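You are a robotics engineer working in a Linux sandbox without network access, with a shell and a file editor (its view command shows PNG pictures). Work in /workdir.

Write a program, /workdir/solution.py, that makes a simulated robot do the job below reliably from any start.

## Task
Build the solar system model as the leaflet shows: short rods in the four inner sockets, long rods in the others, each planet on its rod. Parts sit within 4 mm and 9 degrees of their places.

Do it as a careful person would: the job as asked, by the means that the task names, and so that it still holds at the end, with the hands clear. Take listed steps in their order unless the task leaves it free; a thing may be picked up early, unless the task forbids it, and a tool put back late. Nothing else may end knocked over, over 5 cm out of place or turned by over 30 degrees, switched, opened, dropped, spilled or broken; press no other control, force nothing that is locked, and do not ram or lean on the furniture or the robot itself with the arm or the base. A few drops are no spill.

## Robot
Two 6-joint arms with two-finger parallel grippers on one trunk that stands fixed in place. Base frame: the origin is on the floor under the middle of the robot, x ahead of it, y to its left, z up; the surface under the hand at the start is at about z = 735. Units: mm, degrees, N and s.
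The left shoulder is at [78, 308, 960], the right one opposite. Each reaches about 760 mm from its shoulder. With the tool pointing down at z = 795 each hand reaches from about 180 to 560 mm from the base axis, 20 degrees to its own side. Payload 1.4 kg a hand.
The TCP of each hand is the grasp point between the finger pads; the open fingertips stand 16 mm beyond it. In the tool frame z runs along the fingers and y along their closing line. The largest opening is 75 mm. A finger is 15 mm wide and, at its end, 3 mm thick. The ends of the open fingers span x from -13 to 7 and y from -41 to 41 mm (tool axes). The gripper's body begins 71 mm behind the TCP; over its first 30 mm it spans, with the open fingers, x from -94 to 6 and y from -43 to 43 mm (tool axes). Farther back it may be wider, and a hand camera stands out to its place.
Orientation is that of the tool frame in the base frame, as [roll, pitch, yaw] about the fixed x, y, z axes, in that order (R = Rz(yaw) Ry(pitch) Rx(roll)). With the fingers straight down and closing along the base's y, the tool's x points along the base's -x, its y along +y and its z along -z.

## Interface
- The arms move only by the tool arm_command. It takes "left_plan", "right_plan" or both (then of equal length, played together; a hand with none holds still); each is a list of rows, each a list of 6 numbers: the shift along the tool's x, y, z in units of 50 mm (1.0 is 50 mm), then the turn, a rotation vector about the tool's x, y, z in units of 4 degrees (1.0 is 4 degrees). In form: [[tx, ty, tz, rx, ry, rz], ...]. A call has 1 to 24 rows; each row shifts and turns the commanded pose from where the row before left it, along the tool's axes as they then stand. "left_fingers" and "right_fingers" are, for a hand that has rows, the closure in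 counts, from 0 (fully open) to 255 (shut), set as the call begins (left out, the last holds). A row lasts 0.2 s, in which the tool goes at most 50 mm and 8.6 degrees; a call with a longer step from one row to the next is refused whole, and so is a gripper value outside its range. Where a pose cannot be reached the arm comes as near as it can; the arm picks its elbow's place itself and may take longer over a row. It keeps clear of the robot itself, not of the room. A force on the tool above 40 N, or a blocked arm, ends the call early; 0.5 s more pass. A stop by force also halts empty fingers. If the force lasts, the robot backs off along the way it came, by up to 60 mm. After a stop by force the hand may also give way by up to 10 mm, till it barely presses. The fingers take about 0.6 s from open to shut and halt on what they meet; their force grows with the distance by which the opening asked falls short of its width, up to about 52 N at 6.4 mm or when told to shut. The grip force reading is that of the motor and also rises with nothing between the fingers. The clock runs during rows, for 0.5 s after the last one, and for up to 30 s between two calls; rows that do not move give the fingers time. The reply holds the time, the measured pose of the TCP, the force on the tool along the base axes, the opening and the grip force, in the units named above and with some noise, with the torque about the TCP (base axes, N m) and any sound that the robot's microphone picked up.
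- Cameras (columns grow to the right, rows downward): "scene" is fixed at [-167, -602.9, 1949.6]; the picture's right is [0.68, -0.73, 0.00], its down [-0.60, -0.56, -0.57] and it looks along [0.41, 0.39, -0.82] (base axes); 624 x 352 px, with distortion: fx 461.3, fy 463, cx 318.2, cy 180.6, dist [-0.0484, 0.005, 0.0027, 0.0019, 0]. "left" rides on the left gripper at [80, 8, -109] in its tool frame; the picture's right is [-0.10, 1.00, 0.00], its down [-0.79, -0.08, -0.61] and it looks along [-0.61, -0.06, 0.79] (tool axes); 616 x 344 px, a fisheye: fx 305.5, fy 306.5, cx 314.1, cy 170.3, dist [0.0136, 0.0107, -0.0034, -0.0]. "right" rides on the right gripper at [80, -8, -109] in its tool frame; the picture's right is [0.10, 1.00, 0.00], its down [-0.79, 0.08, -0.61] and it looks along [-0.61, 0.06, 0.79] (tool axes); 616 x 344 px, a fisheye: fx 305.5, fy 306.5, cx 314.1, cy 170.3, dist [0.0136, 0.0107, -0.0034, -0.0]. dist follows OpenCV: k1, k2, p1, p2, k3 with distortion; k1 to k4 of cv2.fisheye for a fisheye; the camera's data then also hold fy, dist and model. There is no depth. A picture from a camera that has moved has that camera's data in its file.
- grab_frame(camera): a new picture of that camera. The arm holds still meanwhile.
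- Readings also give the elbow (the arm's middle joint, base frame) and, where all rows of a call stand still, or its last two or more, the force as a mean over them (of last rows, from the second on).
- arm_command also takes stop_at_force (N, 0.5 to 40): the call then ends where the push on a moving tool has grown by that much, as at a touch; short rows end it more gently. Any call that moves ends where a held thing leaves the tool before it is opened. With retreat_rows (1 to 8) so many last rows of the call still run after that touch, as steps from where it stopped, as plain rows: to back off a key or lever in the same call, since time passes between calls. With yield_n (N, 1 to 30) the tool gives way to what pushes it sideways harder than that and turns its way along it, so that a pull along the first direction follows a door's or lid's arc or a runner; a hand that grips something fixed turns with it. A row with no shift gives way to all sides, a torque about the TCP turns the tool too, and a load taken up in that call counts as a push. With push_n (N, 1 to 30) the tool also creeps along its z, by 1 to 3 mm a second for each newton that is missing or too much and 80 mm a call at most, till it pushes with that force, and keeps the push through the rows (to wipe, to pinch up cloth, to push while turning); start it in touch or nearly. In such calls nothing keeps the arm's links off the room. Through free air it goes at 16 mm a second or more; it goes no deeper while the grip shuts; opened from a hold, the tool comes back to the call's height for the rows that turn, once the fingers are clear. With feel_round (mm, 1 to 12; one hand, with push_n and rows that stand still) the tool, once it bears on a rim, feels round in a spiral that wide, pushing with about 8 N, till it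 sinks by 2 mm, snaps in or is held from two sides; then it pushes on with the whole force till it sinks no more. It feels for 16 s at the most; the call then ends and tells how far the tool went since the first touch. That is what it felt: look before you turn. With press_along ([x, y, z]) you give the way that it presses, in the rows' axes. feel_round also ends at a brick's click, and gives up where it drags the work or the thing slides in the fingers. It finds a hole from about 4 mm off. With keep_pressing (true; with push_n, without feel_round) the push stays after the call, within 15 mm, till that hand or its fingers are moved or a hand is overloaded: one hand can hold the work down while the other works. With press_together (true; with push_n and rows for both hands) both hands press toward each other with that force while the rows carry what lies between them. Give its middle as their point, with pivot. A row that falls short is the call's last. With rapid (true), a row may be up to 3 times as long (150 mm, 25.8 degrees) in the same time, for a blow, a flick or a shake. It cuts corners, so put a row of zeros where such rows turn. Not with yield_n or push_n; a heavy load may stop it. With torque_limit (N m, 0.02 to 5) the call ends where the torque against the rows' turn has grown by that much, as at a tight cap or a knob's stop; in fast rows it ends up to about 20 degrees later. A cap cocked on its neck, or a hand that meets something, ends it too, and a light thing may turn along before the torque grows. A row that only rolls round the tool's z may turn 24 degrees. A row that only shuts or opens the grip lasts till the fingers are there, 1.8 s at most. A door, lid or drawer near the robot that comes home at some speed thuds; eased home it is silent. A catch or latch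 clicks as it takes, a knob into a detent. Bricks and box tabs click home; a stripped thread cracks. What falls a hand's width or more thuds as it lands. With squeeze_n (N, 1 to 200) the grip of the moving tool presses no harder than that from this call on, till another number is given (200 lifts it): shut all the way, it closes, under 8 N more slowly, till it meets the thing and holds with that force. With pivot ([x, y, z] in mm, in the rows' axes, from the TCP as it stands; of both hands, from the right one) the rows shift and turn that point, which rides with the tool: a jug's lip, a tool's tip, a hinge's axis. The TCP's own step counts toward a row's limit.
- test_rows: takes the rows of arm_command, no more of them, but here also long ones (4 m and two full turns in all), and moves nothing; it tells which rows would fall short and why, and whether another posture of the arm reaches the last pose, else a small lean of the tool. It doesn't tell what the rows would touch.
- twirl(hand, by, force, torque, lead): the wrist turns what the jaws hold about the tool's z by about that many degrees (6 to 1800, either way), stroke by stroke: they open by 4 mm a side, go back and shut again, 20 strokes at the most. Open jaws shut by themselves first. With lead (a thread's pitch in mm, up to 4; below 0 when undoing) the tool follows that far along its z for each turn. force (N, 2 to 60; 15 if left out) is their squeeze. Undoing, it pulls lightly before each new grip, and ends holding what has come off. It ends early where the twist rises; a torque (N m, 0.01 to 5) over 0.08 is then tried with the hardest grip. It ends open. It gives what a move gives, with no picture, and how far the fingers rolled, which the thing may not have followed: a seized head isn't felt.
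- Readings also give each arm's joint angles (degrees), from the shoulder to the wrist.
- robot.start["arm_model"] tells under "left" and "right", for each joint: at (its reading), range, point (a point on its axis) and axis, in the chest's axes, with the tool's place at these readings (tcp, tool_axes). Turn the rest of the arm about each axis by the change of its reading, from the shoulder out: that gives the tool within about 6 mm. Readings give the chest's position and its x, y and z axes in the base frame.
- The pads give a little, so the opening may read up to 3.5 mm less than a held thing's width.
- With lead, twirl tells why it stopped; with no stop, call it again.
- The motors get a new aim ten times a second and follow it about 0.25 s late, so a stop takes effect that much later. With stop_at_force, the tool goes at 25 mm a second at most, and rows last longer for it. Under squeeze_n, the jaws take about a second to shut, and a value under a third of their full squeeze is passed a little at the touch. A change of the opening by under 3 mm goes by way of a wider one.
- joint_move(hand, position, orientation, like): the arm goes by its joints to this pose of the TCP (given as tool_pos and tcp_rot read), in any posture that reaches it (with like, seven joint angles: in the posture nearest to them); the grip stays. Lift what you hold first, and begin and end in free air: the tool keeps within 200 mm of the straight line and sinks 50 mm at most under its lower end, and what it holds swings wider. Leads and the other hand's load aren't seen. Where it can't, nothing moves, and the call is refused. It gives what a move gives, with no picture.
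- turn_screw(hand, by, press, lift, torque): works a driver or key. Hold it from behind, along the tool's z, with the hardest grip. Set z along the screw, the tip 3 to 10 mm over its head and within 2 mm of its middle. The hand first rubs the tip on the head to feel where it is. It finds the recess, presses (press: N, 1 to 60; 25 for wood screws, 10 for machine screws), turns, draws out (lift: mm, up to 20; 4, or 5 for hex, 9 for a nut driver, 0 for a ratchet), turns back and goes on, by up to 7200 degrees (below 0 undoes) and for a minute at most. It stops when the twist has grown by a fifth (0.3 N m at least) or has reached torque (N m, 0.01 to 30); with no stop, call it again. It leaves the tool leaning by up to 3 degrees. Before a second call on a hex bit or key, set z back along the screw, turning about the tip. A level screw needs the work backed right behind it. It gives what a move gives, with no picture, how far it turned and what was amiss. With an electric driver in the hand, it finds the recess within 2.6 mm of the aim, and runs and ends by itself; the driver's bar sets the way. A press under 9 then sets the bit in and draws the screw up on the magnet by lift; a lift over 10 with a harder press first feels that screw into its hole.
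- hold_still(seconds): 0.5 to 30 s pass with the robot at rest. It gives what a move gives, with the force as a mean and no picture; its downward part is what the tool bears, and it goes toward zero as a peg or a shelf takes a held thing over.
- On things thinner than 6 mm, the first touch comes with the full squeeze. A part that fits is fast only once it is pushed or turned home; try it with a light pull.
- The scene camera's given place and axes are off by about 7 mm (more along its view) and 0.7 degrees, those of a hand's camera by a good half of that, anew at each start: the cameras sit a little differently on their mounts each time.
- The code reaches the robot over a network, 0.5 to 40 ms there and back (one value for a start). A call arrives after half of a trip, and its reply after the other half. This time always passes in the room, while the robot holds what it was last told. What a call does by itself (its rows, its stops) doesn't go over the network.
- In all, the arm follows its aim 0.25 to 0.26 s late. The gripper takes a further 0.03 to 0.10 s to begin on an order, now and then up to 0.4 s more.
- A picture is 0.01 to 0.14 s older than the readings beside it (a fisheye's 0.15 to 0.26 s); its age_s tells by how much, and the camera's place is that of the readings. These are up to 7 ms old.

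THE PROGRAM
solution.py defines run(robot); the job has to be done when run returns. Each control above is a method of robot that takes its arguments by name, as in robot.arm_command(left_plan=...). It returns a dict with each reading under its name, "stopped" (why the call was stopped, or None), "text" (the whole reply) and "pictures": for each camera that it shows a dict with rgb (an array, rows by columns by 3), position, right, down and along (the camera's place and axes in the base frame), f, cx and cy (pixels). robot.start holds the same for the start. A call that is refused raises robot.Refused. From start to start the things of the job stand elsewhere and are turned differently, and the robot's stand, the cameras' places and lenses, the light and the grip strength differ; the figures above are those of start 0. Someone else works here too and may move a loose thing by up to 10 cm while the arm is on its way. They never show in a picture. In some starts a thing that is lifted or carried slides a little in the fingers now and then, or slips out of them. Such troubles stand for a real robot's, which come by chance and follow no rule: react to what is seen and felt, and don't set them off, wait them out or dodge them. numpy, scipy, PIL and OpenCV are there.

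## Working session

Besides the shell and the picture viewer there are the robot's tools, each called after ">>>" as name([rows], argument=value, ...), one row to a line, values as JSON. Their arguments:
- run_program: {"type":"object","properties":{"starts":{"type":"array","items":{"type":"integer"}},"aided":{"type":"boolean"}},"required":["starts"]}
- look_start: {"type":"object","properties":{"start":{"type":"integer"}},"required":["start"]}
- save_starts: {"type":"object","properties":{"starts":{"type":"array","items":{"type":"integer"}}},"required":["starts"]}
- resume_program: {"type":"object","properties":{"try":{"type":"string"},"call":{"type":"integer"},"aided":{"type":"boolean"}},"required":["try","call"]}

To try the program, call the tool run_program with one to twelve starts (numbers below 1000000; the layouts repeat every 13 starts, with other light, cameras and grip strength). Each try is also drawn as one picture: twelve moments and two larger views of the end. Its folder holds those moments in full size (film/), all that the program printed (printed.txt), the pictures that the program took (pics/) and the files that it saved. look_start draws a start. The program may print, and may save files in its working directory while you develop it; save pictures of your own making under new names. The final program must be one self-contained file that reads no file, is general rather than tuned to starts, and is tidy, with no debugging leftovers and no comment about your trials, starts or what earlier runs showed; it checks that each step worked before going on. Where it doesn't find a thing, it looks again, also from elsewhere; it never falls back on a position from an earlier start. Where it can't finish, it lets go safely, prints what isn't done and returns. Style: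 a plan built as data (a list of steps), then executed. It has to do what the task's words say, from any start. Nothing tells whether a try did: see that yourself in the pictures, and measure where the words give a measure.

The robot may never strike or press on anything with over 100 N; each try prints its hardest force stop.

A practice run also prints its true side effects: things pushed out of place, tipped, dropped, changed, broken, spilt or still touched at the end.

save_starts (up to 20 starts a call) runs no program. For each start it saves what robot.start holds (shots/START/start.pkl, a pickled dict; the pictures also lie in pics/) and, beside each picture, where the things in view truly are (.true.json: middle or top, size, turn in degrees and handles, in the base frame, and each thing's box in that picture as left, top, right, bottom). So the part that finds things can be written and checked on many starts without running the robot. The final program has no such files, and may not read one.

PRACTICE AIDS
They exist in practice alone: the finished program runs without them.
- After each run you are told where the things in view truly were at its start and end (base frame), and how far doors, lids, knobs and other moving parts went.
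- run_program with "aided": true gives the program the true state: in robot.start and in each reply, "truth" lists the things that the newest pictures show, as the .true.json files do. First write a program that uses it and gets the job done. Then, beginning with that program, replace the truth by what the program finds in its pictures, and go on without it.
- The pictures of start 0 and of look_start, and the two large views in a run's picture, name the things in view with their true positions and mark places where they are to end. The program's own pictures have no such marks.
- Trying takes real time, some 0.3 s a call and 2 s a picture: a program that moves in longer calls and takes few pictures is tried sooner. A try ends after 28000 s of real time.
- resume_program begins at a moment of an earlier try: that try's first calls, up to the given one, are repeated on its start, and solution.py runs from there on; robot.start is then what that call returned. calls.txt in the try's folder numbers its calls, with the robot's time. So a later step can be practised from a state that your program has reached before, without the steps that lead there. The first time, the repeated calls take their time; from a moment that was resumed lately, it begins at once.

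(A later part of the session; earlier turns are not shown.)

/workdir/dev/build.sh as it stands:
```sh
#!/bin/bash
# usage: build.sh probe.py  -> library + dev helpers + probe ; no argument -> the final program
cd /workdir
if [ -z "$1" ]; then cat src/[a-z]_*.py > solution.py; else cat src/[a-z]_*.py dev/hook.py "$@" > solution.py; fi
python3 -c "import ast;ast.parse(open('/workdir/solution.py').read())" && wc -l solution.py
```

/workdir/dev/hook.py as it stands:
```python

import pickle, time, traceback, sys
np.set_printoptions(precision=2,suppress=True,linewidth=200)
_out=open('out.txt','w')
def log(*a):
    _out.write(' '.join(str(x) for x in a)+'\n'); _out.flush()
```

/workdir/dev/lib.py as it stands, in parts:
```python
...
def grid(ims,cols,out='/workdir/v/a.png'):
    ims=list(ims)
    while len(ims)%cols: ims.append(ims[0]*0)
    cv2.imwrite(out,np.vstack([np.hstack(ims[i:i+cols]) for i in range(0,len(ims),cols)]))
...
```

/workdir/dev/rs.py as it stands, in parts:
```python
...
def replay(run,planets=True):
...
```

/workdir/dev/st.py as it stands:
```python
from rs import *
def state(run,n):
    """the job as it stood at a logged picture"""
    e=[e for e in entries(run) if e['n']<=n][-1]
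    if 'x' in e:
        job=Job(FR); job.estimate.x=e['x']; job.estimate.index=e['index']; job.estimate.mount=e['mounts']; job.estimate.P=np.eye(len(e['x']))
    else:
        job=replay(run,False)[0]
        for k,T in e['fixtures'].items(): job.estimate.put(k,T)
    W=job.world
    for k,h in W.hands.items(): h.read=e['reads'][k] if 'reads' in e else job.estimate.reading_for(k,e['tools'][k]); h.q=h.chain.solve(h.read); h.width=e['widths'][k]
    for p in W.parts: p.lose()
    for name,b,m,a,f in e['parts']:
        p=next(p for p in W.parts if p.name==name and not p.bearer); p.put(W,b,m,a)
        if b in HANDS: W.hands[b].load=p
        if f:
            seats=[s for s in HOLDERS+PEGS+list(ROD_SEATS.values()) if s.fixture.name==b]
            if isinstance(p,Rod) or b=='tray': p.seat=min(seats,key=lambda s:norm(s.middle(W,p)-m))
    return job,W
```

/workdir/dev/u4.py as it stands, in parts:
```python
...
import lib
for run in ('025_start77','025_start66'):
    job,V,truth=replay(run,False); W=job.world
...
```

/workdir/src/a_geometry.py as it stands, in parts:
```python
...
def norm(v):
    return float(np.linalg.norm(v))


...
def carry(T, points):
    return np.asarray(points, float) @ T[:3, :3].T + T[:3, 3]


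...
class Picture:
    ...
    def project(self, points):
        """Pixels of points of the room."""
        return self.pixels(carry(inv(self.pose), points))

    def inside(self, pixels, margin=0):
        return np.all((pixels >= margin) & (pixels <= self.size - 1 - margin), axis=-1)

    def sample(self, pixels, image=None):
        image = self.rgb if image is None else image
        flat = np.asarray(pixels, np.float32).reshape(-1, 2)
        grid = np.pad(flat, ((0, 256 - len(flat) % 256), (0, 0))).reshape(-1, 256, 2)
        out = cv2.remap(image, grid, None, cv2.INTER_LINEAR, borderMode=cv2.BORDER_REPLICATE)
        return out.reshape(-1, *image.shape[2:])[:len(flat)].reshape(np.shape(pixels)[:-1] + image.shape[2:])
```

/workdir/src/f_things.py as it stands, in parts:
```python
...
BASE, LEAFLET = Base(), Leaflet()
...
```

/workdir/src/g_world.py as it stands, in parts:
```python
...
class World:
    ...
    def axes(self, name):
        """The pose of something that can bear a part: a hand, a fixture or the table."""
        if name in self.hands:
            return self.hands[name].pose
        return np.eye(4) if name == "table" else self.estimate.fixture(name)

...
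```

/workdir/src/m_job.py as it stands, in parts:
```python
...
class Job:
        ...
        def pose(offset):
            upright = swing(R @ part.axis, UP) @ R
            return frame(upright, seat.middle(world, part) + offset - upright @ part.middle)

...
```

```bash
cd /workdir; cat dev/ex.sh; dev/ex.sh 025_start77 224 300 watch | cut -c1-170| head -30; echo; dev/ex.sh 025_start77 415 432 watch| cut -c1-170; echo; dev/ex.sh 025_start77 575 625 watch| cut -c1-170;  echo; dev/ex.sh 025_start77 810 850 watch| cut -c1-170
```

```text
#!/bin/bash
# ex.sh run from to [grep -v pattern]
awk -v a=$2 -v b=$3 '{n=$1; if(n==".."||n=="!!") n=$2; if(n>=a&&n<=b) print}' /workdir/runs/$1/out.txt | sed 's/  */ /g;s/\[ /[/g;s/ \]/]/g' | grep -vE "${4:-zzzz}" | cut -c1-170
 224 432 TROUBLE in pick the fingers did not close on the Mercury
 224 432 LET_GO 
 224 432 ===== Venus on its rod
 226 435 check Venus 6 1.04 moved [-0.9 -0.7 -0.5] tilt 0 true [458.0, -258.0, 758.0] tilt 0
 226 435 check Venus 3 1.04 moved [-0. -0. -0.5] tilt 0 true [458.0, -258.0, 758.0] tilt 0
 226 435 check Saturn 4 0.15 moved [5.7 7.3 1.2] tilt 2 true [535.0, -328.0, 755.0] tilt 39
 226 435 FIND Saturn
 228 439 check Saturn 6 1.05 moved [-0.7 0.8 -0.4] tilt 38 true [535.0, -328.0, 755.0] tilt 39
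 228 439 check Saturn 3 1.05 moved [-0. 0. -0.3] tilt 38 true [535.0, -328.0, 755.0] tilt 39
 228 439 PICK Venus right cost 0.6 open 47.0 pitch 8 [429. -264. 757.] tray
 230 442 check Venus 5 0.92 moved [-0.4 -0. -0.1] tilt 0 true [458.0, -258.0, 758.0] tilt 0
 232 447 closed in [1. -0.5 -0.2]
 248 470 press from [0.2 0. 14.2] strokes 5 pitch 8
 252 476 press ended -0.8 miss [-0.1 0.4 -0.8] steps [[4.5, 4.2], [4.2, 4.1], [5.0, 6.2], [5.0, 0.5]] F [1.6 1.2 4.6]
 252 476 release at [376. 11. 815.] tilt 0
 255 480 check Venus 1.5 0.74 moved [-0.9 -0.3 0.2] tilt 0 
 255 480 SEAT True
 255 480 ===== Earth on its rod
 257 485 check Earth 6 0.0 moved [4.2 13.3 0.3] tilt 0 true [246.0, -329.0, 750.0] tilt 0
 257 485 FIND Earth
 259 488 check Earth 6 1.01 moved [-0.9 -0.2 -0.6] tilt 0 true [246.0, -329.0, 750.0] tilt 0
 259 488 check Earth 3 1.01 moved [-0. -0. -0.6] tilt 0 true [246.0, -329.0, 750.0] tilt 0
 259 488 PICK Earth right cost 1.6 open 48.0 pitch 15 [210. -313. 749.] table
 261 494 check Earth 5 1.02 moved [-0.3 -0.7 -0.4] tilt 0 true [246.0, -329.0, 750.0] tilt 0
 263 499 closed in [-0.3 0.6 0.9]
 272 515 press from [-0. -0.2 15.8] strokes 1 pitch 15
 277 522 press ended -1.0 miss [-0.3 -0.7 -1.] steps [[4.5, 4.0], [4.0, 4.5], [4.5, 3.9], [5.0, 4.2], [3.1, 0.2]] F [0.4 0. 1.5]
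 277 522 release at [349. 82. 815.] tilt 0
 280 526 check Earth 1.5 0.94 moved [-0.5 0.2 -0.1] tilt 0 
 280 526 SEAT True

 417 745 check long rod 1.5 0.65 moved [-0.1 0.5 -0.4] tilt 0 
 417 745 SEAT True
 417 745 ===== Jupiter on its rod
 420 754 check Jupiter 6 0.75 moved [-5. -14.8 -2.3] tilt 0 true [576.0, -106.0, 759.0] tilt 106
 420 754 check Jupiter 3 0.9 moved [-4.5 -1.3 -0.8] tilt 0 true [576.0, -106.0, 759.0] tilt 106
 420 754 check Neptune 4 0.04 moved [3.2 7. 0.3] tilt 0 
 420 754 FIND Neptune
 422 757 check Neptune 6 1.07 moved [-7.8 1.3 -1.7] tilt 0 
 422 757 check Neptune 3 1.07 moved [-0.2 -0. -1.4] tilt 0 
 422 757 PICK Jupiter right cost 1.1 open 66.0 pitch 38 [564. -126. 759.] table
 424 761 check Jupiter 5 0.66 moved [-2.4 -1. 0.2] tilt 0 true [576.0, -106.0, 759.0] tilt 106
 426 765 closed in [-1.6 0.2 -0.9]
 429 770 line err [-1.72 -0.25 -4.48] F [0.9 -0.1 -2.2]
 430 770 SETDOWN Jupiter

 577 1077 check Jupiter 1.5 0.68 moved [0.5 -0.3 0.2] tilt 0 
 577 1077 SEAT True
 577 1077 ===== Saturn on its rod
 580 1085 check Saturn 6 1.05 moved [0. -0.2 -0.5] tilt 38 true [535.0, -328.0, 755.0] tilt 39
 580 1085 check Saturn 3 1.05 moved [0. -0. -0.5] tilt 38 true [535.0, -328.0, 755.0] tilt 39
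 580 1085 PICK Saturn right cost 1.4 open 74.0 pitch 8 [498. -342. 755.] table
 582 1090 check Saturn 5 1.02 moved [-0.9 -0. -0.5] tilt 38 true [535.0, -328.0, 755.0] tilt 39
 584 1094 line err [-2.53 1.23 -2.62] F [-3.5 0.1 1.1]
 584 1094 closed in [-2.5 1.2 -2.6]
 599 1131 INSPECT 0 [-0.53 -0. -0.85] tilt 84 true [296.0, 52.0, 1071.0] tilt 85
 599 1131 SETDOWN Saturn
 605 1158 TROUBLE in travel the arm does not get there
 605 1158 RECOVER 
 607 1162 line err [-1.07 -2.22 -6.64] F [0. -1. -2.2]
 607 1162 SETDOWN Saturn
 610 1169 press from strokes 1 pitch 32
 612 1172 press ended 3.8 miss steps [[4.5, 4.0], [4.0, -0.2]] F [-0.3 -1.2 5.8]
 612 1172 release at [261. -39. 755.] tilt 0
 616 1181 check Saturn 6 1.07 moved [0.2 0.5 -0.2] tilt 1 true [268.0, -50.0, 754.0] tilt 0
 616 1181 check Saturn 3 1.07 moved [0. 0. -0.2] tilt 1 true [268.0, -50.0, 754.0] tilt 0
 616 1181 PICK Saturn left cost 1.1 open 74.0 pitch 23 [262. -39. 754.] table
 619 1190 check Saturn 5 1.02 moved [-0.3 0.2 0.1] tilt 1 true [268.0, -50.0, 754.0] tilt 0
 621 1195 closed in [0. -0.8 0.4]

 812 1550 TROUBLE in pick the fingers did not close on the Mercury
 812 1550 RECOVER 
 812 1550 FIND Mercury
 812 1550 SWEEP 
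 817 1560 SECOND LOOK
 832 1587 TROUBLE in look something is not where it was
 832 1587 LET_GO 
 832 1587 RECOVER 
 832 1587 SWEEP 
 847 1614 LOCATE tray
 847 1614 REVIEW 
```

```bash
cd /workdir; dev/ex.sh 025_start65 470 610 "watch\|press from" | cut -c1-190; echo; dev/ex.sh 025_start71 155 185 watch| cut -c1-170
```

```text
 470 793 check long rod 1.5 0.86 moved [-0.6 -0.2 -0.4] tilt 0 
 470 793 SEAT True
 470 793 ===== Jupiter on its rod
 472 797 check Jupiter 6 1.03 moved [-0.6 -0.3 -0.2] tilt 0 true [598.0, -189.0, 760.0] tilt 41
 472 797 check Jupiter 3 1.03 moved [-0. -0. -0.2] tilt 0 true [598.0, -189.0, 760.0] tilt 41
 472 797 PICK Jupiter right cost 1.1 open 66.0 pitch 30 [595. -189. 759.] table
 474 801 check Jupiter 5 0.94 moved [1.1 -0.1 -0.5] tilt 0 true [598.0, -189.0, 760.0] tilt 41
 476 806 line err [2.11 -0.39 2.53] F [-2.5 -0.1 1.7]
 476 806 closed in [2.1 -0.4 2.5]
 479 810 line err [-2.04 -0.54 -3.42] F [0.2 -0.3 -2.5]
 482 815 watch [-0.6 -0. 4.] [-0.51 0.01 -0.86] w 48.0 fit 42/45 m0.84 [0.3 -0. -0.3] true [525.0, 3.0, 890.0] tilt 39
 488 825 press from [0.1 0.4 12.5] strokes 3 pitch 31
 490 827 press ended 10.5 miss [2.5 0.6 10.5] steps [[4.5, 1.9], [1.9, 0.1]] F [1.2 0.3 2.]
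 492 830 watch [-0.6 -0. 4.] [-0.51 0.01 -0.86] w 48.0 fit 43/45 m0.83 [0.3 -0. -0.2] true [528.0, 6.0, 890.0] tilt 40
 494 833 press from [-0.4 0.2 15.1] strokes 1 pitch 31
 497 837 press ended 10.7 miss [3.5 1. 10.8] steps [[4.5, 3.1], [3.1, 1.5], [1.5, -0.2]] F [2.6 1.2 2.4]
 499 840 watch [-0.6 -0. 4.] [-0.51 0.01 -0.86] w 48.0 fit 43/45 m0.82 [0.3 -0. -0.3] true [527.0, 5.0, 888.0] tilt 40
 503 846 press from [-1.3 -0.1 18.2] strokes 2 pitch 30
 506 850 press ended 10.7 miss [3.1 -0.3 10.7] steps [[4.5, 6.5], [5.0, 1.0], [2.5, 0.1]] F [2.5 1.9 4.2]
 507 853 SEAT False
 517 879 INSPECT 37 [-0.31 -0.59 -0.75] tilt 94 true [298.0, 57.0, 1069.0] tilt 96
 517 879 SETDOWN Jupiter
 520 889 watch [-0.6 -0. 4.] [-0.31 -0.59 -0.75] w 48.0 fit 33/46 m0.73 [0.2 0.2 0.2] true [371.0, -241.0, 786.0] tilt 25
 521 892 press from strokes 1 pitch 30
 524 896 press ended 1.4 miss steps [[4.5, 4.6], [4.6, 1.8], [1.8, 0.1]] F [-2.7 -0.5 7.3]
 524 896 release at [372. -237. 758.] tilt 22
 526 900 line err [2.16 2.03 0.68] F [2.7 0.7 -1.3]
 528 903 check Jupiter 6 0.78 moved [-0.6 -3.7 -0.6] tilt 22 true [375.0, -243.0, 760.0] tilt 25
 528 903 check Jupiter 3 0.78 moved [-0. -0. -0.5] tilt 22 true [375.0, -243.0, 760.0] tilt 25
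 528 903 PICK Jupiter right cost 0.4 open 66.0 pitch 22 [371. -241. 760.] table
 530 909 check Jupiter 5 1.03 moved [-0.1 -0.1 -0.2] tilt 22 true [375.0, -243.0, 760.0] tilt 25
 532 913 closed in [-0.9 -0.9 -0.1]
 547 950 travel left [290. 470. 1020.] err [-3.77 3.54 3.88]
 547 950 INSPECT 2 [-0. -0. -1.] tilt 55 true [300.0, 60.0, 1068.0] tilt 57
 547 950 SETDOWN Jupiter
 549 956 watch [-0. -0. 2.6] [-0. -0. -1.] w 48.0 fit 36/46 m0.83 [-0.7 -0.1 1.2] true [374.0, -239.0, 785.0] tilt 3
 550 959 press from strokes 1 pitch 0
 552 962 press ended 3.2 miss steps [[4.5, 4.5], [4.5, 0.2]] F [0.5 -1. 5.4]
 552 962 release at [369. -238. 759.] tilt 0
 556 969 check Jupiter 6 1.05 moved [-0.2 0.4 -0.6] tilt 0 true [371.0, -242.0, 760.0] tilt 0
 556 969 check Jupiter 3 1.05 moved [0. 0. -0.6] tilt 0 true [371.0, -242.0, 760.0] tilt 0
 556 969 PICK Jupiter right cost 0.4 open 66.0 pitch 30 [369. -238. 759.] table
 558 972 check Jupiter 5 0.66 moved [-1.2 -0.5 -0.] tilt 0 true [371.0, -242.0, 760.0] tilt 0
 560 977 closed in [-0.8 0.4 -0.5]
 566 986 watch [-3.5 0. 2.8] [-0.49 0. -0.87] w 48.0 fit 44/44 m0.85 [-0.5 0. -0.] true [525.0, 4.0, 890.0] tilt 1
 572 995 press from [-0.7 -0.6 15.5] strokes 3 pitch 30
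 577 1002 press ended -1.0 miss [3. -0.3 -0.9] steps [[4.5, 4.7], [4.7, 5.0], [5.0, 4.5], [4.5, 2.2], [2.2, 0.1]] F [0.1 1. 2.8]
 577 1002 release at [528. 8. 860.] tilt 1
 579 1006 line err [2.17 1.87 2.23] F [5. 2.4 0.7]
 580 1006 check Jupiter 1.5 0.7 moved [0.1 0.1 -0.1] tilt 0 
 580 1006 SEAT True
 580 1006 ===== Saturn on its rod
 582 1011 check Saturn 6 0.3 moved [-7.1 12. -1.4] tilt 7 true [533.0, -407.0, 762.0] tilt 0
 582 1011 FIND Saturn
 584 1015 check Saturn 6 1.1 moved [0.1 0.1 0.] tilt 0 true [533.0, -407.0, 762.0] tilt 0
 584 1015 check Saturn 3 1.1 moved [0. -0. 0.] tilt 0 true [533.0, -407.0, 762.0] tilt 0
 584 1015 PICK Saturn right cost 0.8 open 74.0 pitch 30 [529. -406. 762.] tray
 586 1018 check Saturn 5 1.03 moved [-0.5 -0.4 0.1] tilt 1 true [533.0, -407.0, 762.0] tilt 0
 588 1023 closed in [-0.9 2.5 0.]
 591 1027 line err [-1.23 0.68 -2.69] F [-0.6 -0.6 -2.6]
 594 1031 watch [-3.1 -0. 2.5] [-0.49 0. -0.87] w 56.5 fit 104/121 m0.78 [-0.3 0.1 0.2] true [574.0, -105.0, 884.0] tilt 1
 604 1047 press from [0.2 0. 15.5] strokes 5 pitch 29
 609 1054 press ended -0.8 miss [4.2 0.7 -0.8] steps [[4.5, 4.7], [4.7, 4.2], [5.0, 5.5], [4.7, 1.8], [1.8, 0.1]] F [3.6 0.7 4.2]
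 609 1054 release at [574. -98. 855.] tilt 1

 157 284 check Venus 1.5 0.83 moved [-0.1 0.1 0.1] tilt 0 
 157 284 SEAT True
 157 284 ===== Earth on its rod
 159 289 check Earth 6 0.16 moved [-7.4 -2.7 -0.2] tilt 0 true [245.0, -288.0, 758.0] tilt 0
 159 289 FIND Earth
 161 293 check Earth 6 -0.02 moved [1.2 -4.9 0.4] tilt 0 true [245.0, -288.0, 758.0] tilt 0
 161 293 SWEEP 
 179 330 check Earth 6 1.01 moved [0.6 0.4 -0.8] tilt 0 true [245.0, -288.0, 758.0] tilt 0
 179 330 check Earth 3 1.01 moved [0. 0. -0.8] tilt 0 true [245.0, -288.0, 758.0] tilt 0
 179 330 PICK Earth right cost 0.5 open 48.0 pitch 0 [243. -288. 757.] tray
 181 335 check Earth 5 1.03 moved [-0.2 0.4 -0.7] tilt 0 true [245.0, -288.0, 758.0] tilt 0
 183 340 closed in [-1. 0.1 0.5]
```

```bash
cd /workdir/dev; cat > u8.py <<'EOF'
from st import *
ims=[]
for run in ('025_start66','025_start71','025_start73','025_start76'):
    job,V,truth=replay(run,False); W=job.world; T=W.axes('leaflet')
    u,w=np.meshgrid(np.linspace(211,-211,640),np.linspace(1,0,456))
    P=carry(T,LEAFLET.FOOT+w[...,None]*LEAFLET.RISE+u[...,None]*np.array([0,1,0]))
    acc=np.zeros((456,640,3)); best=np.zeros((456,640))
    for v in V:
        px=v.project(P); ok=v.inside(px,2)&(v.sample(px,v.blocked)<.5); q=ok/np.linalg.norm(P-v.pose[:3,3],axis=-1)
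        acc[q>best]=v.sample(px)[q>best]; best=np.maximum(best,q)
    ims.append(np.clip(acc[...,::-1],0,255).astype('uint8'))
grid(ims,2)
EOF
python3 u8.py
```

```text
(no output)
```

View /workdir/v/a.png

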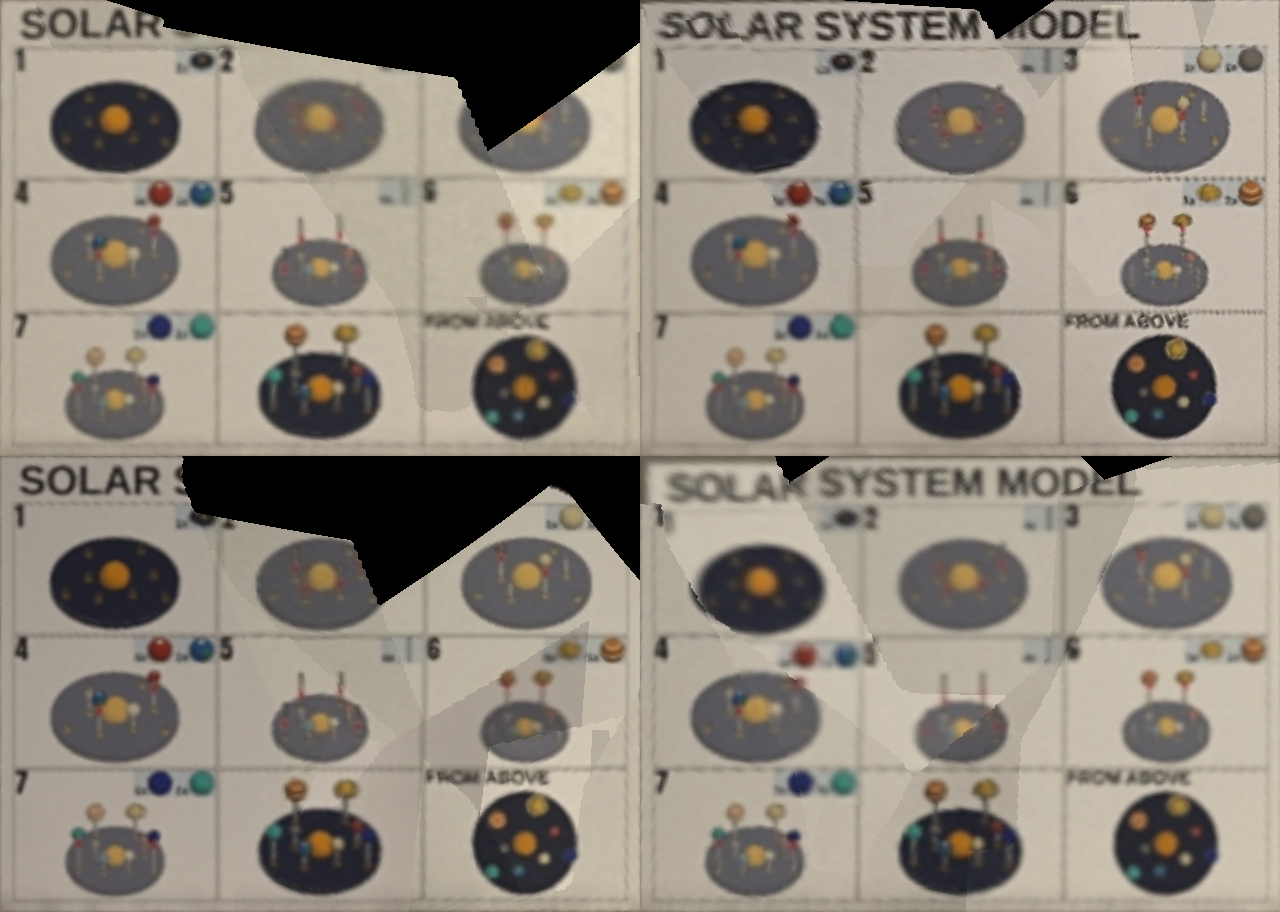

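```bash
cd /workdir; rm -rf src_bak3; cp -r src src_bak3; dev/build.sh dev/spy.py; df -h . | tail -1
```

```text
2455 solution.py
/dev/vda        252G  5.6G   76G   7% /
```

>>> run_program(starts=[90,79,80,81,82,83,84,85,86,87,88,89], aided=true)

```text
start 90: the program ran to its end; ended at 1098 s after 605 calls; force stops 0; side effects: none; picture: runs/026_start90/film.png
truly, at the start (base frame, mm): solar system base middle [416.0, 64.0, 766.0], turned -89.0 degrees; short rod middle [311.0, 332.0, 773.0], turned -94.0 degrees; small grey planet middle [237.0, -80.0, 746.0], turned -82.0 degrees; short rod middle [307.0, 272.0, 773.0], turned -94.0 degrees; cream planet middle [456.0, -254.0, 758.0], turned -179.0 degrees; short rod middle [371.0, 328.0, 773.0], turned -94.0 degrees; blue and green planet middle [246.0, -329.0, 750.0], turned -99.0 degrees; short rod middle [367.0, 268.0, 773.0], turned -94.0 degrees; red planet middle [292.0, -154.0, 756.0], turned -26.0 degrees; long rod middle [431.0, 324.0, 790.0], turned -94.0 degrees; striped orange planet middle [576.0, -106.0, 759.0], turned 142.0 degrees; long rod middle [427.0, 264.0, 790.0], turned -94.0 degrees; ringed yellow planet middle [531.0, -297.0, 762.0], turned -135.0 degrees; long rod middle [491.0, 320.0, 790.0], turned -94.0 degrees; teal planet middle [304.0, -248.0, 761.0], turned -169.0 degrees; long rod middle [486.0, 260.0, 790.0], turned -94.0 degrees
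truly, at the end (base frame, mm): solar system base middle [416.0, 64.0, 766.0], turned -89.0 degrees; short rod middle [400.0, 117.0, 783.0], turned -134.0 degrees; small grey planet middle [400.0, 118.0, 813.0], turned -32.0 degrees; short rod middle [377.0, 11.0, 783.0], turned -124.0 degrees; cream planet middle [376.0, 11.0, 817.0], turned -145.0 degrees; short rod middle [450.0, -15.0, 783.0], turned -136.0 degrees; blue and green planet middle [342.0, 78.0, 817.0], turned 15.0 degrees; short rod middle [342.0, 78.0, 783.0], turned -123.0 degrees; red planet middle [450.0, -15.0, 815.0], turned -42.0 degrees; long rod middle [520.0, 32.0, 800.0], turned -125.0 degrees; striped orange planet middle [477.0, 139.0, 861.0], turned 24.0 degrees; long rod middle [335.0, 149.0, 800.0], turned -114.0 degrees; ringed yellow planet middle [520.0, 33.0, 856.0], turned -47.0 degrees; long rod middle [477.0, 139.0, 800.0], turned -116.0 degrees; teal planet middle [335.0, 150.0, 855.0], turned -179.0 degrees; long rod middle [386.0, -60.0, 800.0], turned -134.0 degrees
The model is built.

start 79: the program ran to its end; ended at 1345 s after 744 calls; force stops 0; side effects: none; picture: runs/026_start79/film.png
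truly, at the start (base frame, mm): solar system base middle [501.0, 130.0, 766.0], turned -94.0 degrees; short rod middle [422.0, 392.0, 773.0], turned -92.0 degrees; small grey planet middle [364.0, -242.0, 754.0], turned 11.0 degrees; short rod middle [420.0, 332.0, 773.0], turned -92.0 degrees; cream planet middle [678.0, -149.0, 750.0], turned 117.0 degrees; short rod middle [482.0, 390.0, 773.0], turned -92.0 degrees; blue and green planet middle [345.0, -194.0, 758.0], turned -71.0 degrees; short rod middle [480.0, 330.0, 773.0], turned -92.0 degrees; red planet middle [372.0, -45.0, 747.0], turned -19.0 degrees; long rod middle [542.0, 389.0, 790.0], turned -92.0 degrees; striped orange planet middle [572.0, -113.0, 768.0], turned 31.0 degrees; long rod middle [540.0, 329.0, 790.0], turned -92.0 degrees; ringed yellow planet middle [631.0, -284.0, 754.0], turned 77.0 degrees; long rod middle [602.0, 387.0, 790.0], turned -92.0 degrees; teal planet middle [411.0, -180.0, 761.0], turned -112.0 degrees; long rod middle [600.0, 327.0, 790.0], turned -92.0 degrees
truly, at the end (base frame, mm): solar system base middle [501.0, 130.0, 766.0], turned -94.0 degrees; short rod middle [491.0, 185.0, 783.0], turned -126.0 degrees; small grey planet middle [491.0, 185.0, 813.0], turned 134.0 degrees; short rod middle [457.0, 80.0, 783.0], turned -122.0 degrees; cream planet middle [457.0, 80.0, 817.0], turned 152.0 degrees; short rod middle [528.0, 48.0, 783.0], turned -131.0 degrees; blue and green planet middle [428.0, 150.0, 817.0], turned 24.0 degrees; short rod middle [428.0, 150.0, 783.0], turned -117.0 degrees; red planet middle [528.0, 48.0, 815.0], turned -157.0 degrees; long rod middle [429.0, 223.0, 800.0], turned -116.0 degrees; striped orange planet middle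 [568.0, 199.0, 861.0], turned 124.0 degrees; long rod middle [569.0, 199.0, 800.0], turned -107.0 degrees; ringed yellow planet middle [601.0, 89.0, 856.0], turned 94.0 degrees; long rod middle [460.0, 9.0, 800.0], turned -141.0 degrees; teal planet middle [429.0, 223.0, 855.0], turned -47.0 degrees; long rod middle [601.0, 89.0, 800.0], turned -119.0 degrees
The model is built.

start 80: the program ran to its end; ended at 797 s after 454 calls; force stops 0; side effects: none; picture: runs/026_start80/film.png
truly, at the start (base frame, mm): solar system base middle [464.0, 70.0, 766.0], turned -95.0 degrees; short rod middle [372.0, 348.0, 773.0], turned -97.0 degrees; small grey planet middle [343.0, -299.0, 754.0], turned 41.0 degrees; short rod middle [365.0, 288.0, 773.0], turned -97.0 degrees; cream planet middle [647.0, -233.0, 750.0], turned -51.0 degrees; short rod middle [432.0, 340.0, 773.0], turned -97.0 degrees; blue and green planet middle [361.0, -216.0, 758.0], turned 127.0 degrees; short rod middle [425.0, 281.0, 773.0], turned -97.0 degrees; red planet middle [323.0, -120.0, 748.0], turned -81.0 degrees; long rod middle [491.0, 333.0, 790.0], turned -97.0 degrees; striped orange planet middle [545.0, -146.0, 768.0], turned 75.0 degrees; long rod middle [484.0, 274.0, 790.0], turned -97.0 degrees; ringed yellow planet middle [535.0, -339.0, 754.0], turned 45.0 degrees; long rod middle [551.0, 326.0, 790.0], turned -97.0 degrees; teal planet middle [397.0, -155.0, 761.0], turned -151.0 degrees; long rod middle [544.0, 266.0, 790.0], turned -97.0 degrees
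truly, at the end (base frame, mm): solar system base middle [464.0, 70.0, 766.0], turned -95.0 degrees; short rod middle [454.0, 125.0, 783.0], turned -131.0 degrees; small grey planet middle [454.0, 125.0, 813.0], turned 116.0 degrees; short rod middle [419.0, 21.0, 783.0], turned -138.0 degrees; cream planet middle [419.0, 21.0, 817.0], turned -20.0 degrees; short rod middle [490.0, -13.0, 783.0], turned -142.0 degrees; blue and green planet middle [391.0, 92.0, 817.0], turned 157.0 degrees; short rod middle [391.0, 91.0, 783.0], turned -132.0 degrees; red planet middle [489.0, -12.0, 815.0], turned -125.0 degrees; long rod middle [392.0, 164.0, 800.0], turned -122.0 degrees; striped orange planet middle [532.0, 139.0, 861.0], turned -106.0 degrees; long rod middle [563.0, 28.0, 800.0], turned -127.0 degrees; ringed yellow planet middle [563.0, 28.0, 856.0], turned 130.0 degrees; long rod middle [532.0, 139.0, 800.0], turned -117.0 degrees; teal planet middle [392.0, 163.0, 855.0], turned 54.0 degrees; long rod middle [421.0, -50.0, 800.0], turned -142.0 degrees
The model is built.

start 81: the program ran to its end; ended at 1437 s after 767 calls; force stops 0; side effects: none; picture: runs/026_start81/film.png
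truly, at the start (base frame, mm): solar system base middle [474.0, 104.0, 766.0], turned -90.0 degrees; short rod middle [362.0, 400.0, 773.0], turned -91.0 degrees; small grey planet middle [277.0, -1.0, 746.0], turned -135.0 degrees; short rod middle [360.0, 340.0, 773.0], turned -91.0 degrees; cream planet middle [537.0, -300.0, 750.0], turned -107.0 degrees; short rod middle [422.0, 398.0, 773.0], turned -91.0 degrees; blue and green planet middle [280.0, -170.0, 750.0], turned -171.0 degrees; short rod middle [420.0, 338.0, 773.0], turned -91.0 degrees; red planet middle [336.0, -181.0, 756.0], turned -148.0 degrees; long rod middle [482.0, 397.0, 790.0], turned -91.0 degrees; striped orange planet middle [628.0, -228.0, 760.0], turned -164.0 degrees; long rod middle [480.0, 337.0, 790.0], turned -91.0 degrees; ringed yellow planet middle [463.0, -107.0, 763.0], turned 12.0 degrees; long rod middle [542.0, 396.0, 790.0], turned -91.0 degrees; teal planet middle [376.0, -349.0, 753.0], turned 125.0 degrees; long rod middle [540.0, 336.0, 790.0], turned -91.0 degrees
truly, at the end (base frame, mm): solar system base middle [474.0, 104.0, 766.0], turned -90.0 degrees; short rod middle [459.0, 158.0, 783.0], turned -136.0 degrees; small grey planet middle [459.0, 159.0, 813.0], turned -105.0 degrees; short rod middle [433.0, 52.0, 783.0], turned -136.0 degrees; cream planet middle [433.0, 52.0, 817.0], turned -56.0 degrees; short rod middle [505.0, 24.0, 783.0], turned -141.0 degrees; blue and green planet middle [399.0, 120.0, 817.0], turned -45.0 degrees; short rod middle [399.0, 120.0, 783.0], turned -116.0 degrees; red planet middle [505.0, 25.0, 815.0], turned -117.0 degrees; long rod middle [576.0, 70.0, 800.0], turned -126.0 degrees; striped orange planet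 middle [536.0, 178.0, 861.0], turned -20.0 degrees; long rod middle [395.0, 192.0, 800.0], turned -117.0 degrees; ringed yellow planet middle [576.0, 70.0, 856.0], turned 84.0 degrees; long rod middle [536.0, 178.0, 800.0], turned -116.0 degrees; teal planet middle [395.0, 192.0, 855.0], turned 61.0 degrees; long rod middle [440.0, -18.0, 800.0], turned -131.0 degrees
Venus on its rod: the Venus is not where it was
The model is built.

start 82: the program ran to its end; ended at 1599 s after 956 calls; force stops 0; side effects: none; picture: runs/026_start82/film.png
truly, at the start (base frame, mm): solar system base middle [496.0, 3.0, 766.0], turned -99.0 degrees; short rod middle [398.0, 289.0, 773.0], turned -90.0 degrees; small grey planet middle [464.0, -382.0, 746.0], turned -17.0 degrees; short rod middle [398.0, 229.0, 773.0], turned -90.0 degrees; cream planet middle [713.0, -220.0, 750.0], turned 120.0 degrees; short rod middle [458.0, 288.0, 773.0], turned -90.0 degrees; blue and green planet middle [351.0, -244.0, 758.0], turned -106.0 degrees; short rod middle [458.0, 228.0, 773.0], turned -90.0 degrees; red planet middle [365.0, -191.0, 756.0], turned -83.0 degrees; long rod middle [518.0, 288.0, 790.0], turned -90.0 degrees; striped orange planet middle [633.0, -371.0, 760.0], turned 149.0 degrees; long rod middle [518.0, 228.0, 790.0], turned -90.0 degrees; ringed yellow planet middle [525.0, -262.0, 762.0], turned -171.0 degrees; long rod middle [578.0, 287.0, 790.0], turned -90.0 degrees; teal planet middle [406.0, -391.0, 753.0], turned -76.0 degrees; long rod middle [578.0, 227.0, 790.0], turned -90.0 degrees
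truly, at the end (base frame, mm): solar system base middle [496.0, 3.0, 766.0], turned -99.0 degrees; short rod middle [516.0, -81.0, 783.0], turned -125.0 degrees; small grey planet middle [489.0, 59.0, 813.0], turned 34.0 degrees; short rod middle [424.0, 30.0, 783.0], turned -115.0 degrees; cream planet middle [448.0, -42.0, 817.0], turned -119.0 degrees; short rod middle [448.0, -42.0, 783.0], turned -132.0 degrees; blue and green planet middle [424.0, 30.0, 817.0], turned -77.0 degrees; short rod middle [489.0, 59.0, 783.0], turned -111.0 degrees; red planet middle [516.0, -81.0, 815.0], turned -120.0 degrees; long rod middle [431.0, 101.0, 800.0], turned -121.0 degrees; striped orange planet middle [568.0, 67.0, 861.0], turned -82.0 degrees; long rod middle [568.0, 67.0, 800.0], turned -106.0 degrees; ringed yellow planet middle [592.0, -46.0, 856.0], turned 175.0 degrees; long rod middle [592.0, -45.0, 800.0], turned -125.0 degrees; teal planet middle [431.0, 101.0, 855.0], turned 169.0 degrees; long rod middle [445.0, -113.0, 800.0], turned -126.0 degrees
a short rod in the socket of Mars: the rod does not go in
The model is built.

start 83: the program ran to its end; ended at 771 s after 459 calls; force stops 0; side effects: none; picture: runs/026_start83/film.png
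truly, at the start (base frame, mm): solar system base middle [374.0, -17.0, 766.0], turned -91.0 degrees; short rod middle [301.0, 242.0, 773.0], turned -91.0 degrees; small grey planet middle [282.0, -437.0, 746.0], turned 73.0 degrees; short rod middle [301.0, 182.0, 773.0], turned -91.0 degrees; cream planet middle [415.0, -252.0, 758.0], turned -170.0 degrees; short rod middle [361.0, 242.0, 773.0], turned -91.0 degrees; blue and green planet middle [251.0, -348.0, 758.0], turned -19.0 degrees; short rod middle [361.0, 182.0, 773.0], turned -91.0 degrees; red planet middle [230.0, -257.0, 748.0], turned 143.0 degrees; long rod middle [421.0, 241.0, 790.0], turned -91.0 degrees; striped orange planet middle [509.0, -277.0, 776.0], turned -90.0 degrees; long rod middle [421.0, 181.0, 790.0], turned -91.0 degrees; ringed yellow planet middle [494.0, -445.0, 754.0], turned 169.0 degrees; long rod middle [481.0, 240.0, 790.0], turned -91.0 degrees; teal planet middle [337.0, -258.0, 761.0], turned 6.0 degrees; long rod middle [481.0, 180.0, 790.0], turned -91.0 degrees
truly, at the end (base frame, mm): solar system base middle [374.0, -17.0, 766.0], turned -91.0 degrees; short rod middle [361.0, 37.0, 783.0], turned -121.0 degrees; small grey planet middle [361.0, 37.0, 813.0], turned 133.0 degrees; short rod middle [332.0, -68.0, 783.0], turned -122.0 degrees; cream planet middle [332.0, -68.0, 817.0], turned -70.0 degrees; short rod middle [300.0, 1.0, 783.0], turned -141.0 degrees; blue and green planet middle [300.0, 1.0, 817.0], turned 62.0 degrees; short rod middle [404.0, -97.0, 783.0], turned -122.0 degrees; red planet middle [404.0, -98.0, 815.0], turned 113.0 degrees; long rod middle [438.0, 56.0, 800.0], turned -112.0 degrees; striped orange planet middle [438.0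, 56.0, 861.0], turned -45.0 degrees; long rod middle [297.0, 73.0, 800.0], turned -112.0 degrees; ringed yellow planet middle [476.0, -53.0, 856.0], turned -92.0 degrees; long rod middle [476.0, -53.0, 800.0], turned -121.0 degrees; teal planet middle [297.0, 73.0, 855.0], turned 81.0 degrees; long rod middle [338.0, -139.0, 800.0], turned -128.0 degrees
Uranus on its rod: the Uranus is not where it was
The model is built.

start 84: the program ran to its end; ended at 896 s after 493 calls; force stops 0; side effects: none; picture: runs/026_start84/film.png
truly, at the start (base frame, mm): solar system base middle [363.0, 22.0, 766.0], turned -91.0 degrees; short rod middle [254.0, 294.0, 773.0], turned -95.0 degrees; small grey planet middle [223.0, -379.0, 746.0], turned 52.0 degrees; short rod middle [249.0, 234.0, 773.0], turned -95.0 degrees; cream planet middle [385.0, -196.0, 758.0], turned -86.0 degrees; short rod middle [313.0, 289.0, 773.0], turned -95.0 degrees; blue and green planet middle [216.0, -293.0, 758.0], turned 140.0 degrees; short rod middle [308.0, 229.0, 773.0], turned -95.0 degrees; red planet middle [174.0, -238.0, 748.0], turned 162.0 degrees; long rod middle [373.0, 284.0, 790.0], turned -95.0 degrees; striped orange planet middle [512.0, -391.0, 760.0], turned 135.0 degrees; long rod middle [368.0, 224.0, 790.0], turned -95.0 degrees; ringed yellow planet middle [387.0, -389.0, 754.0], turned -65.0 degrees; long rod middle [433.0, 279.0, 790.0], turned -95.0 degrees; teal planet middle [259.0, -223.0, 761.0], turned 28.0 degrees; long rod middle [428.0, 219.0, 790.0], turned -95.0 degrees
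truly, at the end (base frame, mm): solar system base middle [363.0, 22.0, 766.0], turned -91.0 degrees; short rod middle [322.0, -30.0, 783.0], turned -125.0 degrees; small grey planet middle [349.0, 76.0, 813.0], turned 76.0 degrees; short rod middle [349.0, 76.0, 783.0], turned -110.0 degrees; cream planet middle [322.0, -30.0, 817.0], turned -101.0 degrees; short rod middle [394.0, -58.0, 783.0], turned -120.0 degrees; blue and green planet middle [289.0, 39.0, 817.0], turned -50.0 degrees; short rod middle [289.0, 39.0, 783.0], turned -76.0 degrees; red planet middle [394.0, -59.0, 815.0], turned 101.0 degrees; long rod middle [465.0, -13.0, 800.0], turned -130.0 degrees; striped orange planet middle [426.0, 95.0, 861.0], turned -161.0 degrees; long rod middle [328.0, -100.0, 800.0], turned -140.0 degrees; ringed yellow planet middle [465.0, -13.0, 856.0], turned 30.0 degrees; long rod middle [285.0, 111.0, 800.0], turned -136.0 degrees; teal planet middle [285.0, 111.0, 855.0], turned 167.0 degrees; long rod middle [426.0, 95.0, 800.0], turned -114.0 degrees
The model is built.

start 85: the program ran to its end; ended at 1129 s after 624 calls; force stops 0; side effects: none; picture: runs/026_start85/film.png
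truly, at the start (base frame, mm): solar system base middle [411.0, 51.0, 766.0], turned -91.0 degrees; short rod middle [319.0, 359.0, 773.0], turned -96.0 degrees; small grey planet middle [278.0, -353.0, 746.0], turned -32.0 degrees; short rod middle [313.0, 299.0, 773.0], turned -96.0 degrees; cream planet middle [560.0, -236.0, 750.0], turned -106.0 degrees; short rod middle [379.0, 353.0, 773.0], turned -96.0 degrees; blue and green planet middle [219.0, -297.0, 750.0], turned -176.0 degrees; short rod middle [373.0, 293.0, 773.0], turned -96.0 degrees; red planet middle [259.0, -175.0, 756.0], turned -55.0 degrees; long rod middle [438.0, 347.0, 790.0], turned -96.0 degrees; striped orange planet middle [472.0, -156.0, 768.0], turned 47.0 degrees; long rod middle [432.0, 287.0, 790.0], turned -96.0 degrees; ringed yellow planet middle [433.0, -263.0, 770.0], turned -90.0 degrees; long rod middle [498.0, 341.0, 790.0], turned -96.0 degrees; teal planet middle [338.0, -152.0, 761.0], turned -169.0 degrees; long rod middle [492.0, 281.0, 790.0], turned -96.0 degrees
truly, at the end (base frame, mm): solar system base middle [411.0, 51.0, 766.0], turned -91.0 degrees; short rod middle [370.0, 0.0, 783.0], turned -149.0 degrees; small grey planet middle [397.0, 106.0, 813.0], turned 78.0 degrees; short rod middle [397.0, 105.0, 783.0], turned -126.0 degrees; cream planet middle [370.0, 0.0, 817.0], turned -61.0 degrees; short rod middle [443.0, -29.0, 783.0], turned -137.0 degrees; blue and green planet middle [337.0, 68.0, 817.0], turned -51.0 degrees; short rod middle [337.0, 68.0, 783.0], turned -136.0 degrees; red planet middle [442.0, -29.0, 815.0], turned -135.0 degrees; long rod middle [333.0, 140.0, 800.0], turned -136.0 degrees; striped orange planet middle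 [474.0, 125.0, 861.0], turned 82.0 degrees; long rod middle [474.0, 125.0, 800.0], turned -116.0 degrees; ringed yellow planet middle [513.0, 17.0, 856.0], turned -65.0 degrees; long rod middle [377.0, -71.0, 800.0], turned -156.0 degrees; teal planet middle [333.0, 140.0, 855.0], turned -139.0 degrees; long rod middle [513.0, 17.0, 800.0], turned -126.0 degrees
The model is built.

start 86: the program ran to its end; ended at 1648 s after 889 calls; force stops 0; side effects: planet uranus on the floor; picture: runs/026_start86/film.png
truly, at the start (base frame, mm): solar system base middle [406.0, 79.0, 766.0], turned -93.0 degrees; short rod middle [316.0, 342.0, 773.0], turned -89.0 degrees; small grey planet middle [309.0, -222.0, 754.0], turned 30.0 degrees; short rod middle [317.0, 282.0, 773.0], turned -89.0 degrees; cream planet middle [564.0, -257.0, 750.0], turned 72.0 degrees; short rod middle [376.0, 343.0, 773.0], turned -89.0 degrees; blue and green planet middle [258.0, -270.0, 758.0], turned 107.0 degrees; short rod middle [377.0, 283.0, 773.0], turned -89.0 degrees; red planet middle [232.0, -333.0, 748.0], turned -59.0 degrees; long rod middle [436.0, 344.0, 790.0], turned -89.0 degrees; striped orange planet middle [541.0, -152.0, 768.0], turned -178.0 degrees; long rod middle [437.0, 285.0, 790.0], turned -89.0 degrees; ringed yellow planet middle [542.0, -334.0, 754.0], turned -6.0 degrees; long rod middle [496.0, 346.0, 790.0], turned -89.0 degrees; teal planet middle [250.0, -120.0, 753.0], turned 129.0 degrees; long rod middle [497.0, 286.0, 790.0], turned -89.0 degrees
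truly, at the end (base frame, mm): solar system base middle [315.0, -46.0, 766.0], turned -117.0 degrees; short rod middle [326.0, 9.0, 783.0], turned -148.0 degrees; small grey planet middle [326.0, 9.0, 813.0], turned 23.0 degrees; short rod middle [255.0, -74.0, 783.0], turned -152.0 degrees; cream planet middle [255.0, -74.0, 817.0], turned 99.0 degrees; short rod middle [308.0, -132.0, 783.0], turned -151.0 degrees; blue and green planet middle [255.0, 1.0, 817.0], turned -132.0 degrees; short rod middle [256.0, 2.0, 783.0], turned -146.0 degrees; red planet middle [308.0, -132.0, 815.0], turned 103.0 degrees; long rod middle [284.0, 68.0, 800.0], turned -147.0 degrees; striped orange planet middle [404.0, -8.0, 861.0], turned -172.0 degrees; long rod middle [392.0, -122.0, 800.0], turned -143.0 degrees; ringed yellow planet middle [392.0, -122.0, 856.0], turned 43.0 degrees; long rod middle [230.0, -141.0, 800.0], turned -173.0 degrees; long rod middle [404.0, -7.0, 800.0], turned -133.0 degrees; dark blue planet middle [230.0, -141.0, 854.0], turned 148.0 degrees
Uranus on its rod: the arm does not get there
Uranus on its rod: something is not where it was
Uranus on its rod: the Uranus is not to be found
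Uranus on its rod: the Uranus is not to be found
Uranus on its rod: the Uranus is not to be found
Uranus on its rod: the Uranus is not to be found
Uranus on its rod: the Uranus is not to be found
Uranus on its rod: the Uranus is not to be found
Uranus on its rod: the Uranus is not to be found
Uranus on its rod: the Uranus is not to be found
Not done: Uranus on its rod

start 87: the program ran to its end; ended at 777 s after 447 calls; force stops 0; side effects: none; picture: runs/026_start87/film.png
truly, at the start (base frame, mm): solar system base middle [412.0, 37.0, 766.0], turned -90.0 degrees; short rod middle [309.0, 353.0, 773.0], turned -95.0 degrees; small grey planet middle [233.0, -258.0, 746.0], turned -129.0 degrees; short rod middle [304.0, 294.0, 773.0], turned -95.0 degrees; cream planet middle [523.0, -282.0, 758.0], turned 26.0 degrees; short rod middle [369.0, 348.0, 773.0], turned -95.0 degrees; blue and green planet middle [260.0, -320.0, 750.0], turned 78.0 degrees; short rod middle [364.0, 288.0, 773.0], turned -95.0 degrees; red planet middle [258.0, -204.0, 756.0], turned 140.0 degrees; long rod middle [428.0, 343.0, 790.0], turned -95.0 degrees; striped orange planet middle [509.0, -177.0, 776.0], turned -90.0 degrees; long rod middle [423.0, 283.0, 790.0], turned -95.0 degrees; ringed yellow planet middle [525.0, -356.0, 754.0], turned 13.0 degrees; long rod middle [488.0, 338.0, 790.0], turned -95.0 degrees; teal planet middle [354.0, -146.0, 761.0], turned -2.0 degrees; long rod middle [483.0, 278.0, 790.0], turned -95.0 degrees
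truly, at the end (base frame, mm): solar system base middle [412.0, 37.0, 766.0], turned -90.0 degrees; short rod middle [372.0, -15.0, 783.0], turned -150.0 degrees; small grey planet middle [397.0, 91.0, 813.0], turned 30.0 degrees; short rod middle [397.0, 91.0, 783.0], turned -131.0 degrees; cream planet middle [372.0, -15.0, 817.0], turned 85.0 degrees; short rod middle [445.0, -42.0, 783.0], turned -142.0 degrees; blue and green planet middle [338.0, 52.0, 817.0], turned -142.0 degrees; short rod middle [338.0, 52.0, 783.0], turned -141.0 degrees; red planet middle [445.0, -42.0, 815.0], turned 110.0 degrees; long rod middle [333.0, 124.0, 800.0], turned -140.0 degrees; striped orange planet middle [474.0, 112.0, 861.0], turned -55.0 degrees; long rod middle [474.0, 112.0, 800.0], turned -120.0 degrees; ringed yellow planet middle [515.0, 4.0, 856.0], turned 53.0 degrees; long rod middle [380.0, -86.0, 800.0], turned -146.0 degrees; teal planet middle [333.0, 124.0, 855.0], turned -121.0 degrees; long rod middle [515.0, 4.0, 800.0], turned -130.0 degrees
The model is built.

start 88: the program ran to its end; ended at 732 s after 429 calls; force stops 0; side effects: none; picture: runs/026_start88/film.png
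truly, at the start (base frame, mm): solar system base middle [409.0, -24.0, 766.0], turned -91.0 degrees; short rod middle [308.0, 253.0, 773.0], turned -94.0 degrees; small grey planet middle [322.0, -444.0, 746.0], turned 78.0 degrees; short rod middle [304.0, 194.0, 773.0], turned -94.0 degrees; cream planet middle [408.0, -214.0, 750.0], turned 67.0 degrees; short rod middle [368.0, 249.0, 773.0], turned -94.0 degrees; blue and green planet middle [255.0, -317.0, 758.0], turned -113.0 degrees; short rod middle [364.0, 189.0, 773.0], turned -94.0 degrees; red planet middle [227.0, -237.0, 748.0], turned -147.0 degrees; long rod middle [428.0, 244.0, 790.0], turned -94.0 degrees; striped orange planet middle [526.0, -300.0, 768.0], turned -179.0 degrees; long rod middle [424.0, 185.0, 790.0], turned -94.0 degrees; ringed yellow planet middle [455.0, -459.0, 754.0], turned 167.0 degrees; long rod middle [488.0, 240.0, 790.0], turned -94.0 degrees; teal planet middle [352.0, -301.0, 761.0], turned -137.0 degrees; long rod middle [483.0, 180.0, 790.0], turned -94.0 degrees
truly, at the end (base frame, mm): solar system base middle [409.0, -24.0, 766.0], turned -91.0 degrees; short rod middle [395.0, 30.0, 783.0], turned -125.0 degrees; small grey planet middle [395.0, 30.0, 813.0], turned 148.0 degrees; short rod middle [368.0, -75.0, 783.0], turned -125.0 degrees; cream planet middle [367.0, -75.0, 817.0], turned 12.0 degrees; short rod middle [334.0, -7.0, 783.0], turned -135.0 degrees; blue and green planet middle [334.0, -7.0, 817.0], turned -8.0 degrees; short rod middle [440.0, -104.0, 783.0], turned -120.0 degrees; red planet middle [440.0, -104.0, 815.0], turned -36.0 degrees; long rod middle [472.0, 50.0, 800.0], turned -116.0 degrees; striped orange planet middle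 [472.0, 50.0, 861.0], turned -119.0 degrees; long rod middle [331.0, 65.0, 800.0], turned -120.0 degrees; ringed yellow planet middle [511.0, -58.0, 856.0], turned -148.0 degrees; long rod middle [511.0, -58.0, 800.0], turned -125.0 degrees; teal planet middle [330.0, 65.0, 855.0], turned -37.0 degrees; long rod middle [374.0, -146.0, 800.0], turned -131.0 degrees
The model is built.

start 89: the program ran to its end; ended at 1153 s after 652 calls; force stops 0; side effects: none; picture: runs/026_start89/film.png
truly, at the start (base frame, mm): solar system base middle [459.0, 20.0, 766.0], turned -87.0 degrees; short rod middle [373.0, 286.0, 773.0], turned -95.0 degrees; small grey planet middle [377.0, -285.0, 754.0], turned -95.0 degrees; short rod middle [368.0, 226.0, 773.0], turned -95.0 degrees; cream planet middle [543.0, -392.0, 750.0], turned 31.0 degrees; short rod middle [433.0, 281.0, 773.0], turned -95.0 degrees; blue and green planet middle [360.0, -175.0, 750.0], turned 5.0 degrees; short rod middle [428.0, 221.0, 773.0], turned -95.0 degrees; red planet middle [297.0, -396.0, 748.0], turned -100.0 degrees; long rod middle [493.0, 276.0, 790.0], turned -95.0 degrees; striped orange planet middle [559.0, -227.0, 776.0], turned -90.0 degrees; long rod middle [488.0, 216.0, 790.0], turned -95.0 degrees; ringed yellow planet middle [480.0, -275.0, 762.0], turned 31.0 degrees; long rod middle [552.0, 271.0, 790.0], turned -95.0 degrees; teal planet middle [362.0, -394.0, 753.0], turned -57.0 degrees; long rod middle [548.0, 212.0, 790.0], turned -95.0 degrees
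truly, at the end (base frame, mm): solar system base middle [459.0, 20.0, 766.0], turned -87.0 degrees; short rod middle [442.0, 74.0, 783.0], turned -126.0 degrees; small grey planet middle [442.0, 74.0, 813.0], turned -51.0 degrees; short rod middle [384.0, 33.0, 783.0], turned -124.0 degrees; cream planet middle [421.0, -34.0, 817.0], turned 76.0 degrees; short rod middle [495.0, -58.0, 783.0], turned -136.0 degrees; blue and green planet middle [384.0, 33.0, 817.0], turned 44.0 degrees; short rod middle [421.0, -34.0, 783.0], turned -128.0 degrees; red planet middle [495.0, -57.0, 815.0], turned -31.0 degrees; long rod middle [375.0, 104.0, 800.0], turned -126.0 degrees; striped orange planet middle [517.0, 98.0, 861.0], turned -8.0 degrees; long rod middle [563.0, -8.0, 800.0], turned -114.0 degrees; ringed yellow planet middle [563.0, -8.0, 856.0], turned 21.0 degrees; long rod middle [432.0, -104.0, 800.0], turned -146.0 degrees; teal planet middle [375.0, 104.0, 855.0], turned 168.0 degrees; long rod middle [517.0, 98.0, 800.0], turned -110.0 degrees
Earth on its rod: the Earth is not where it was
The model is built.
```

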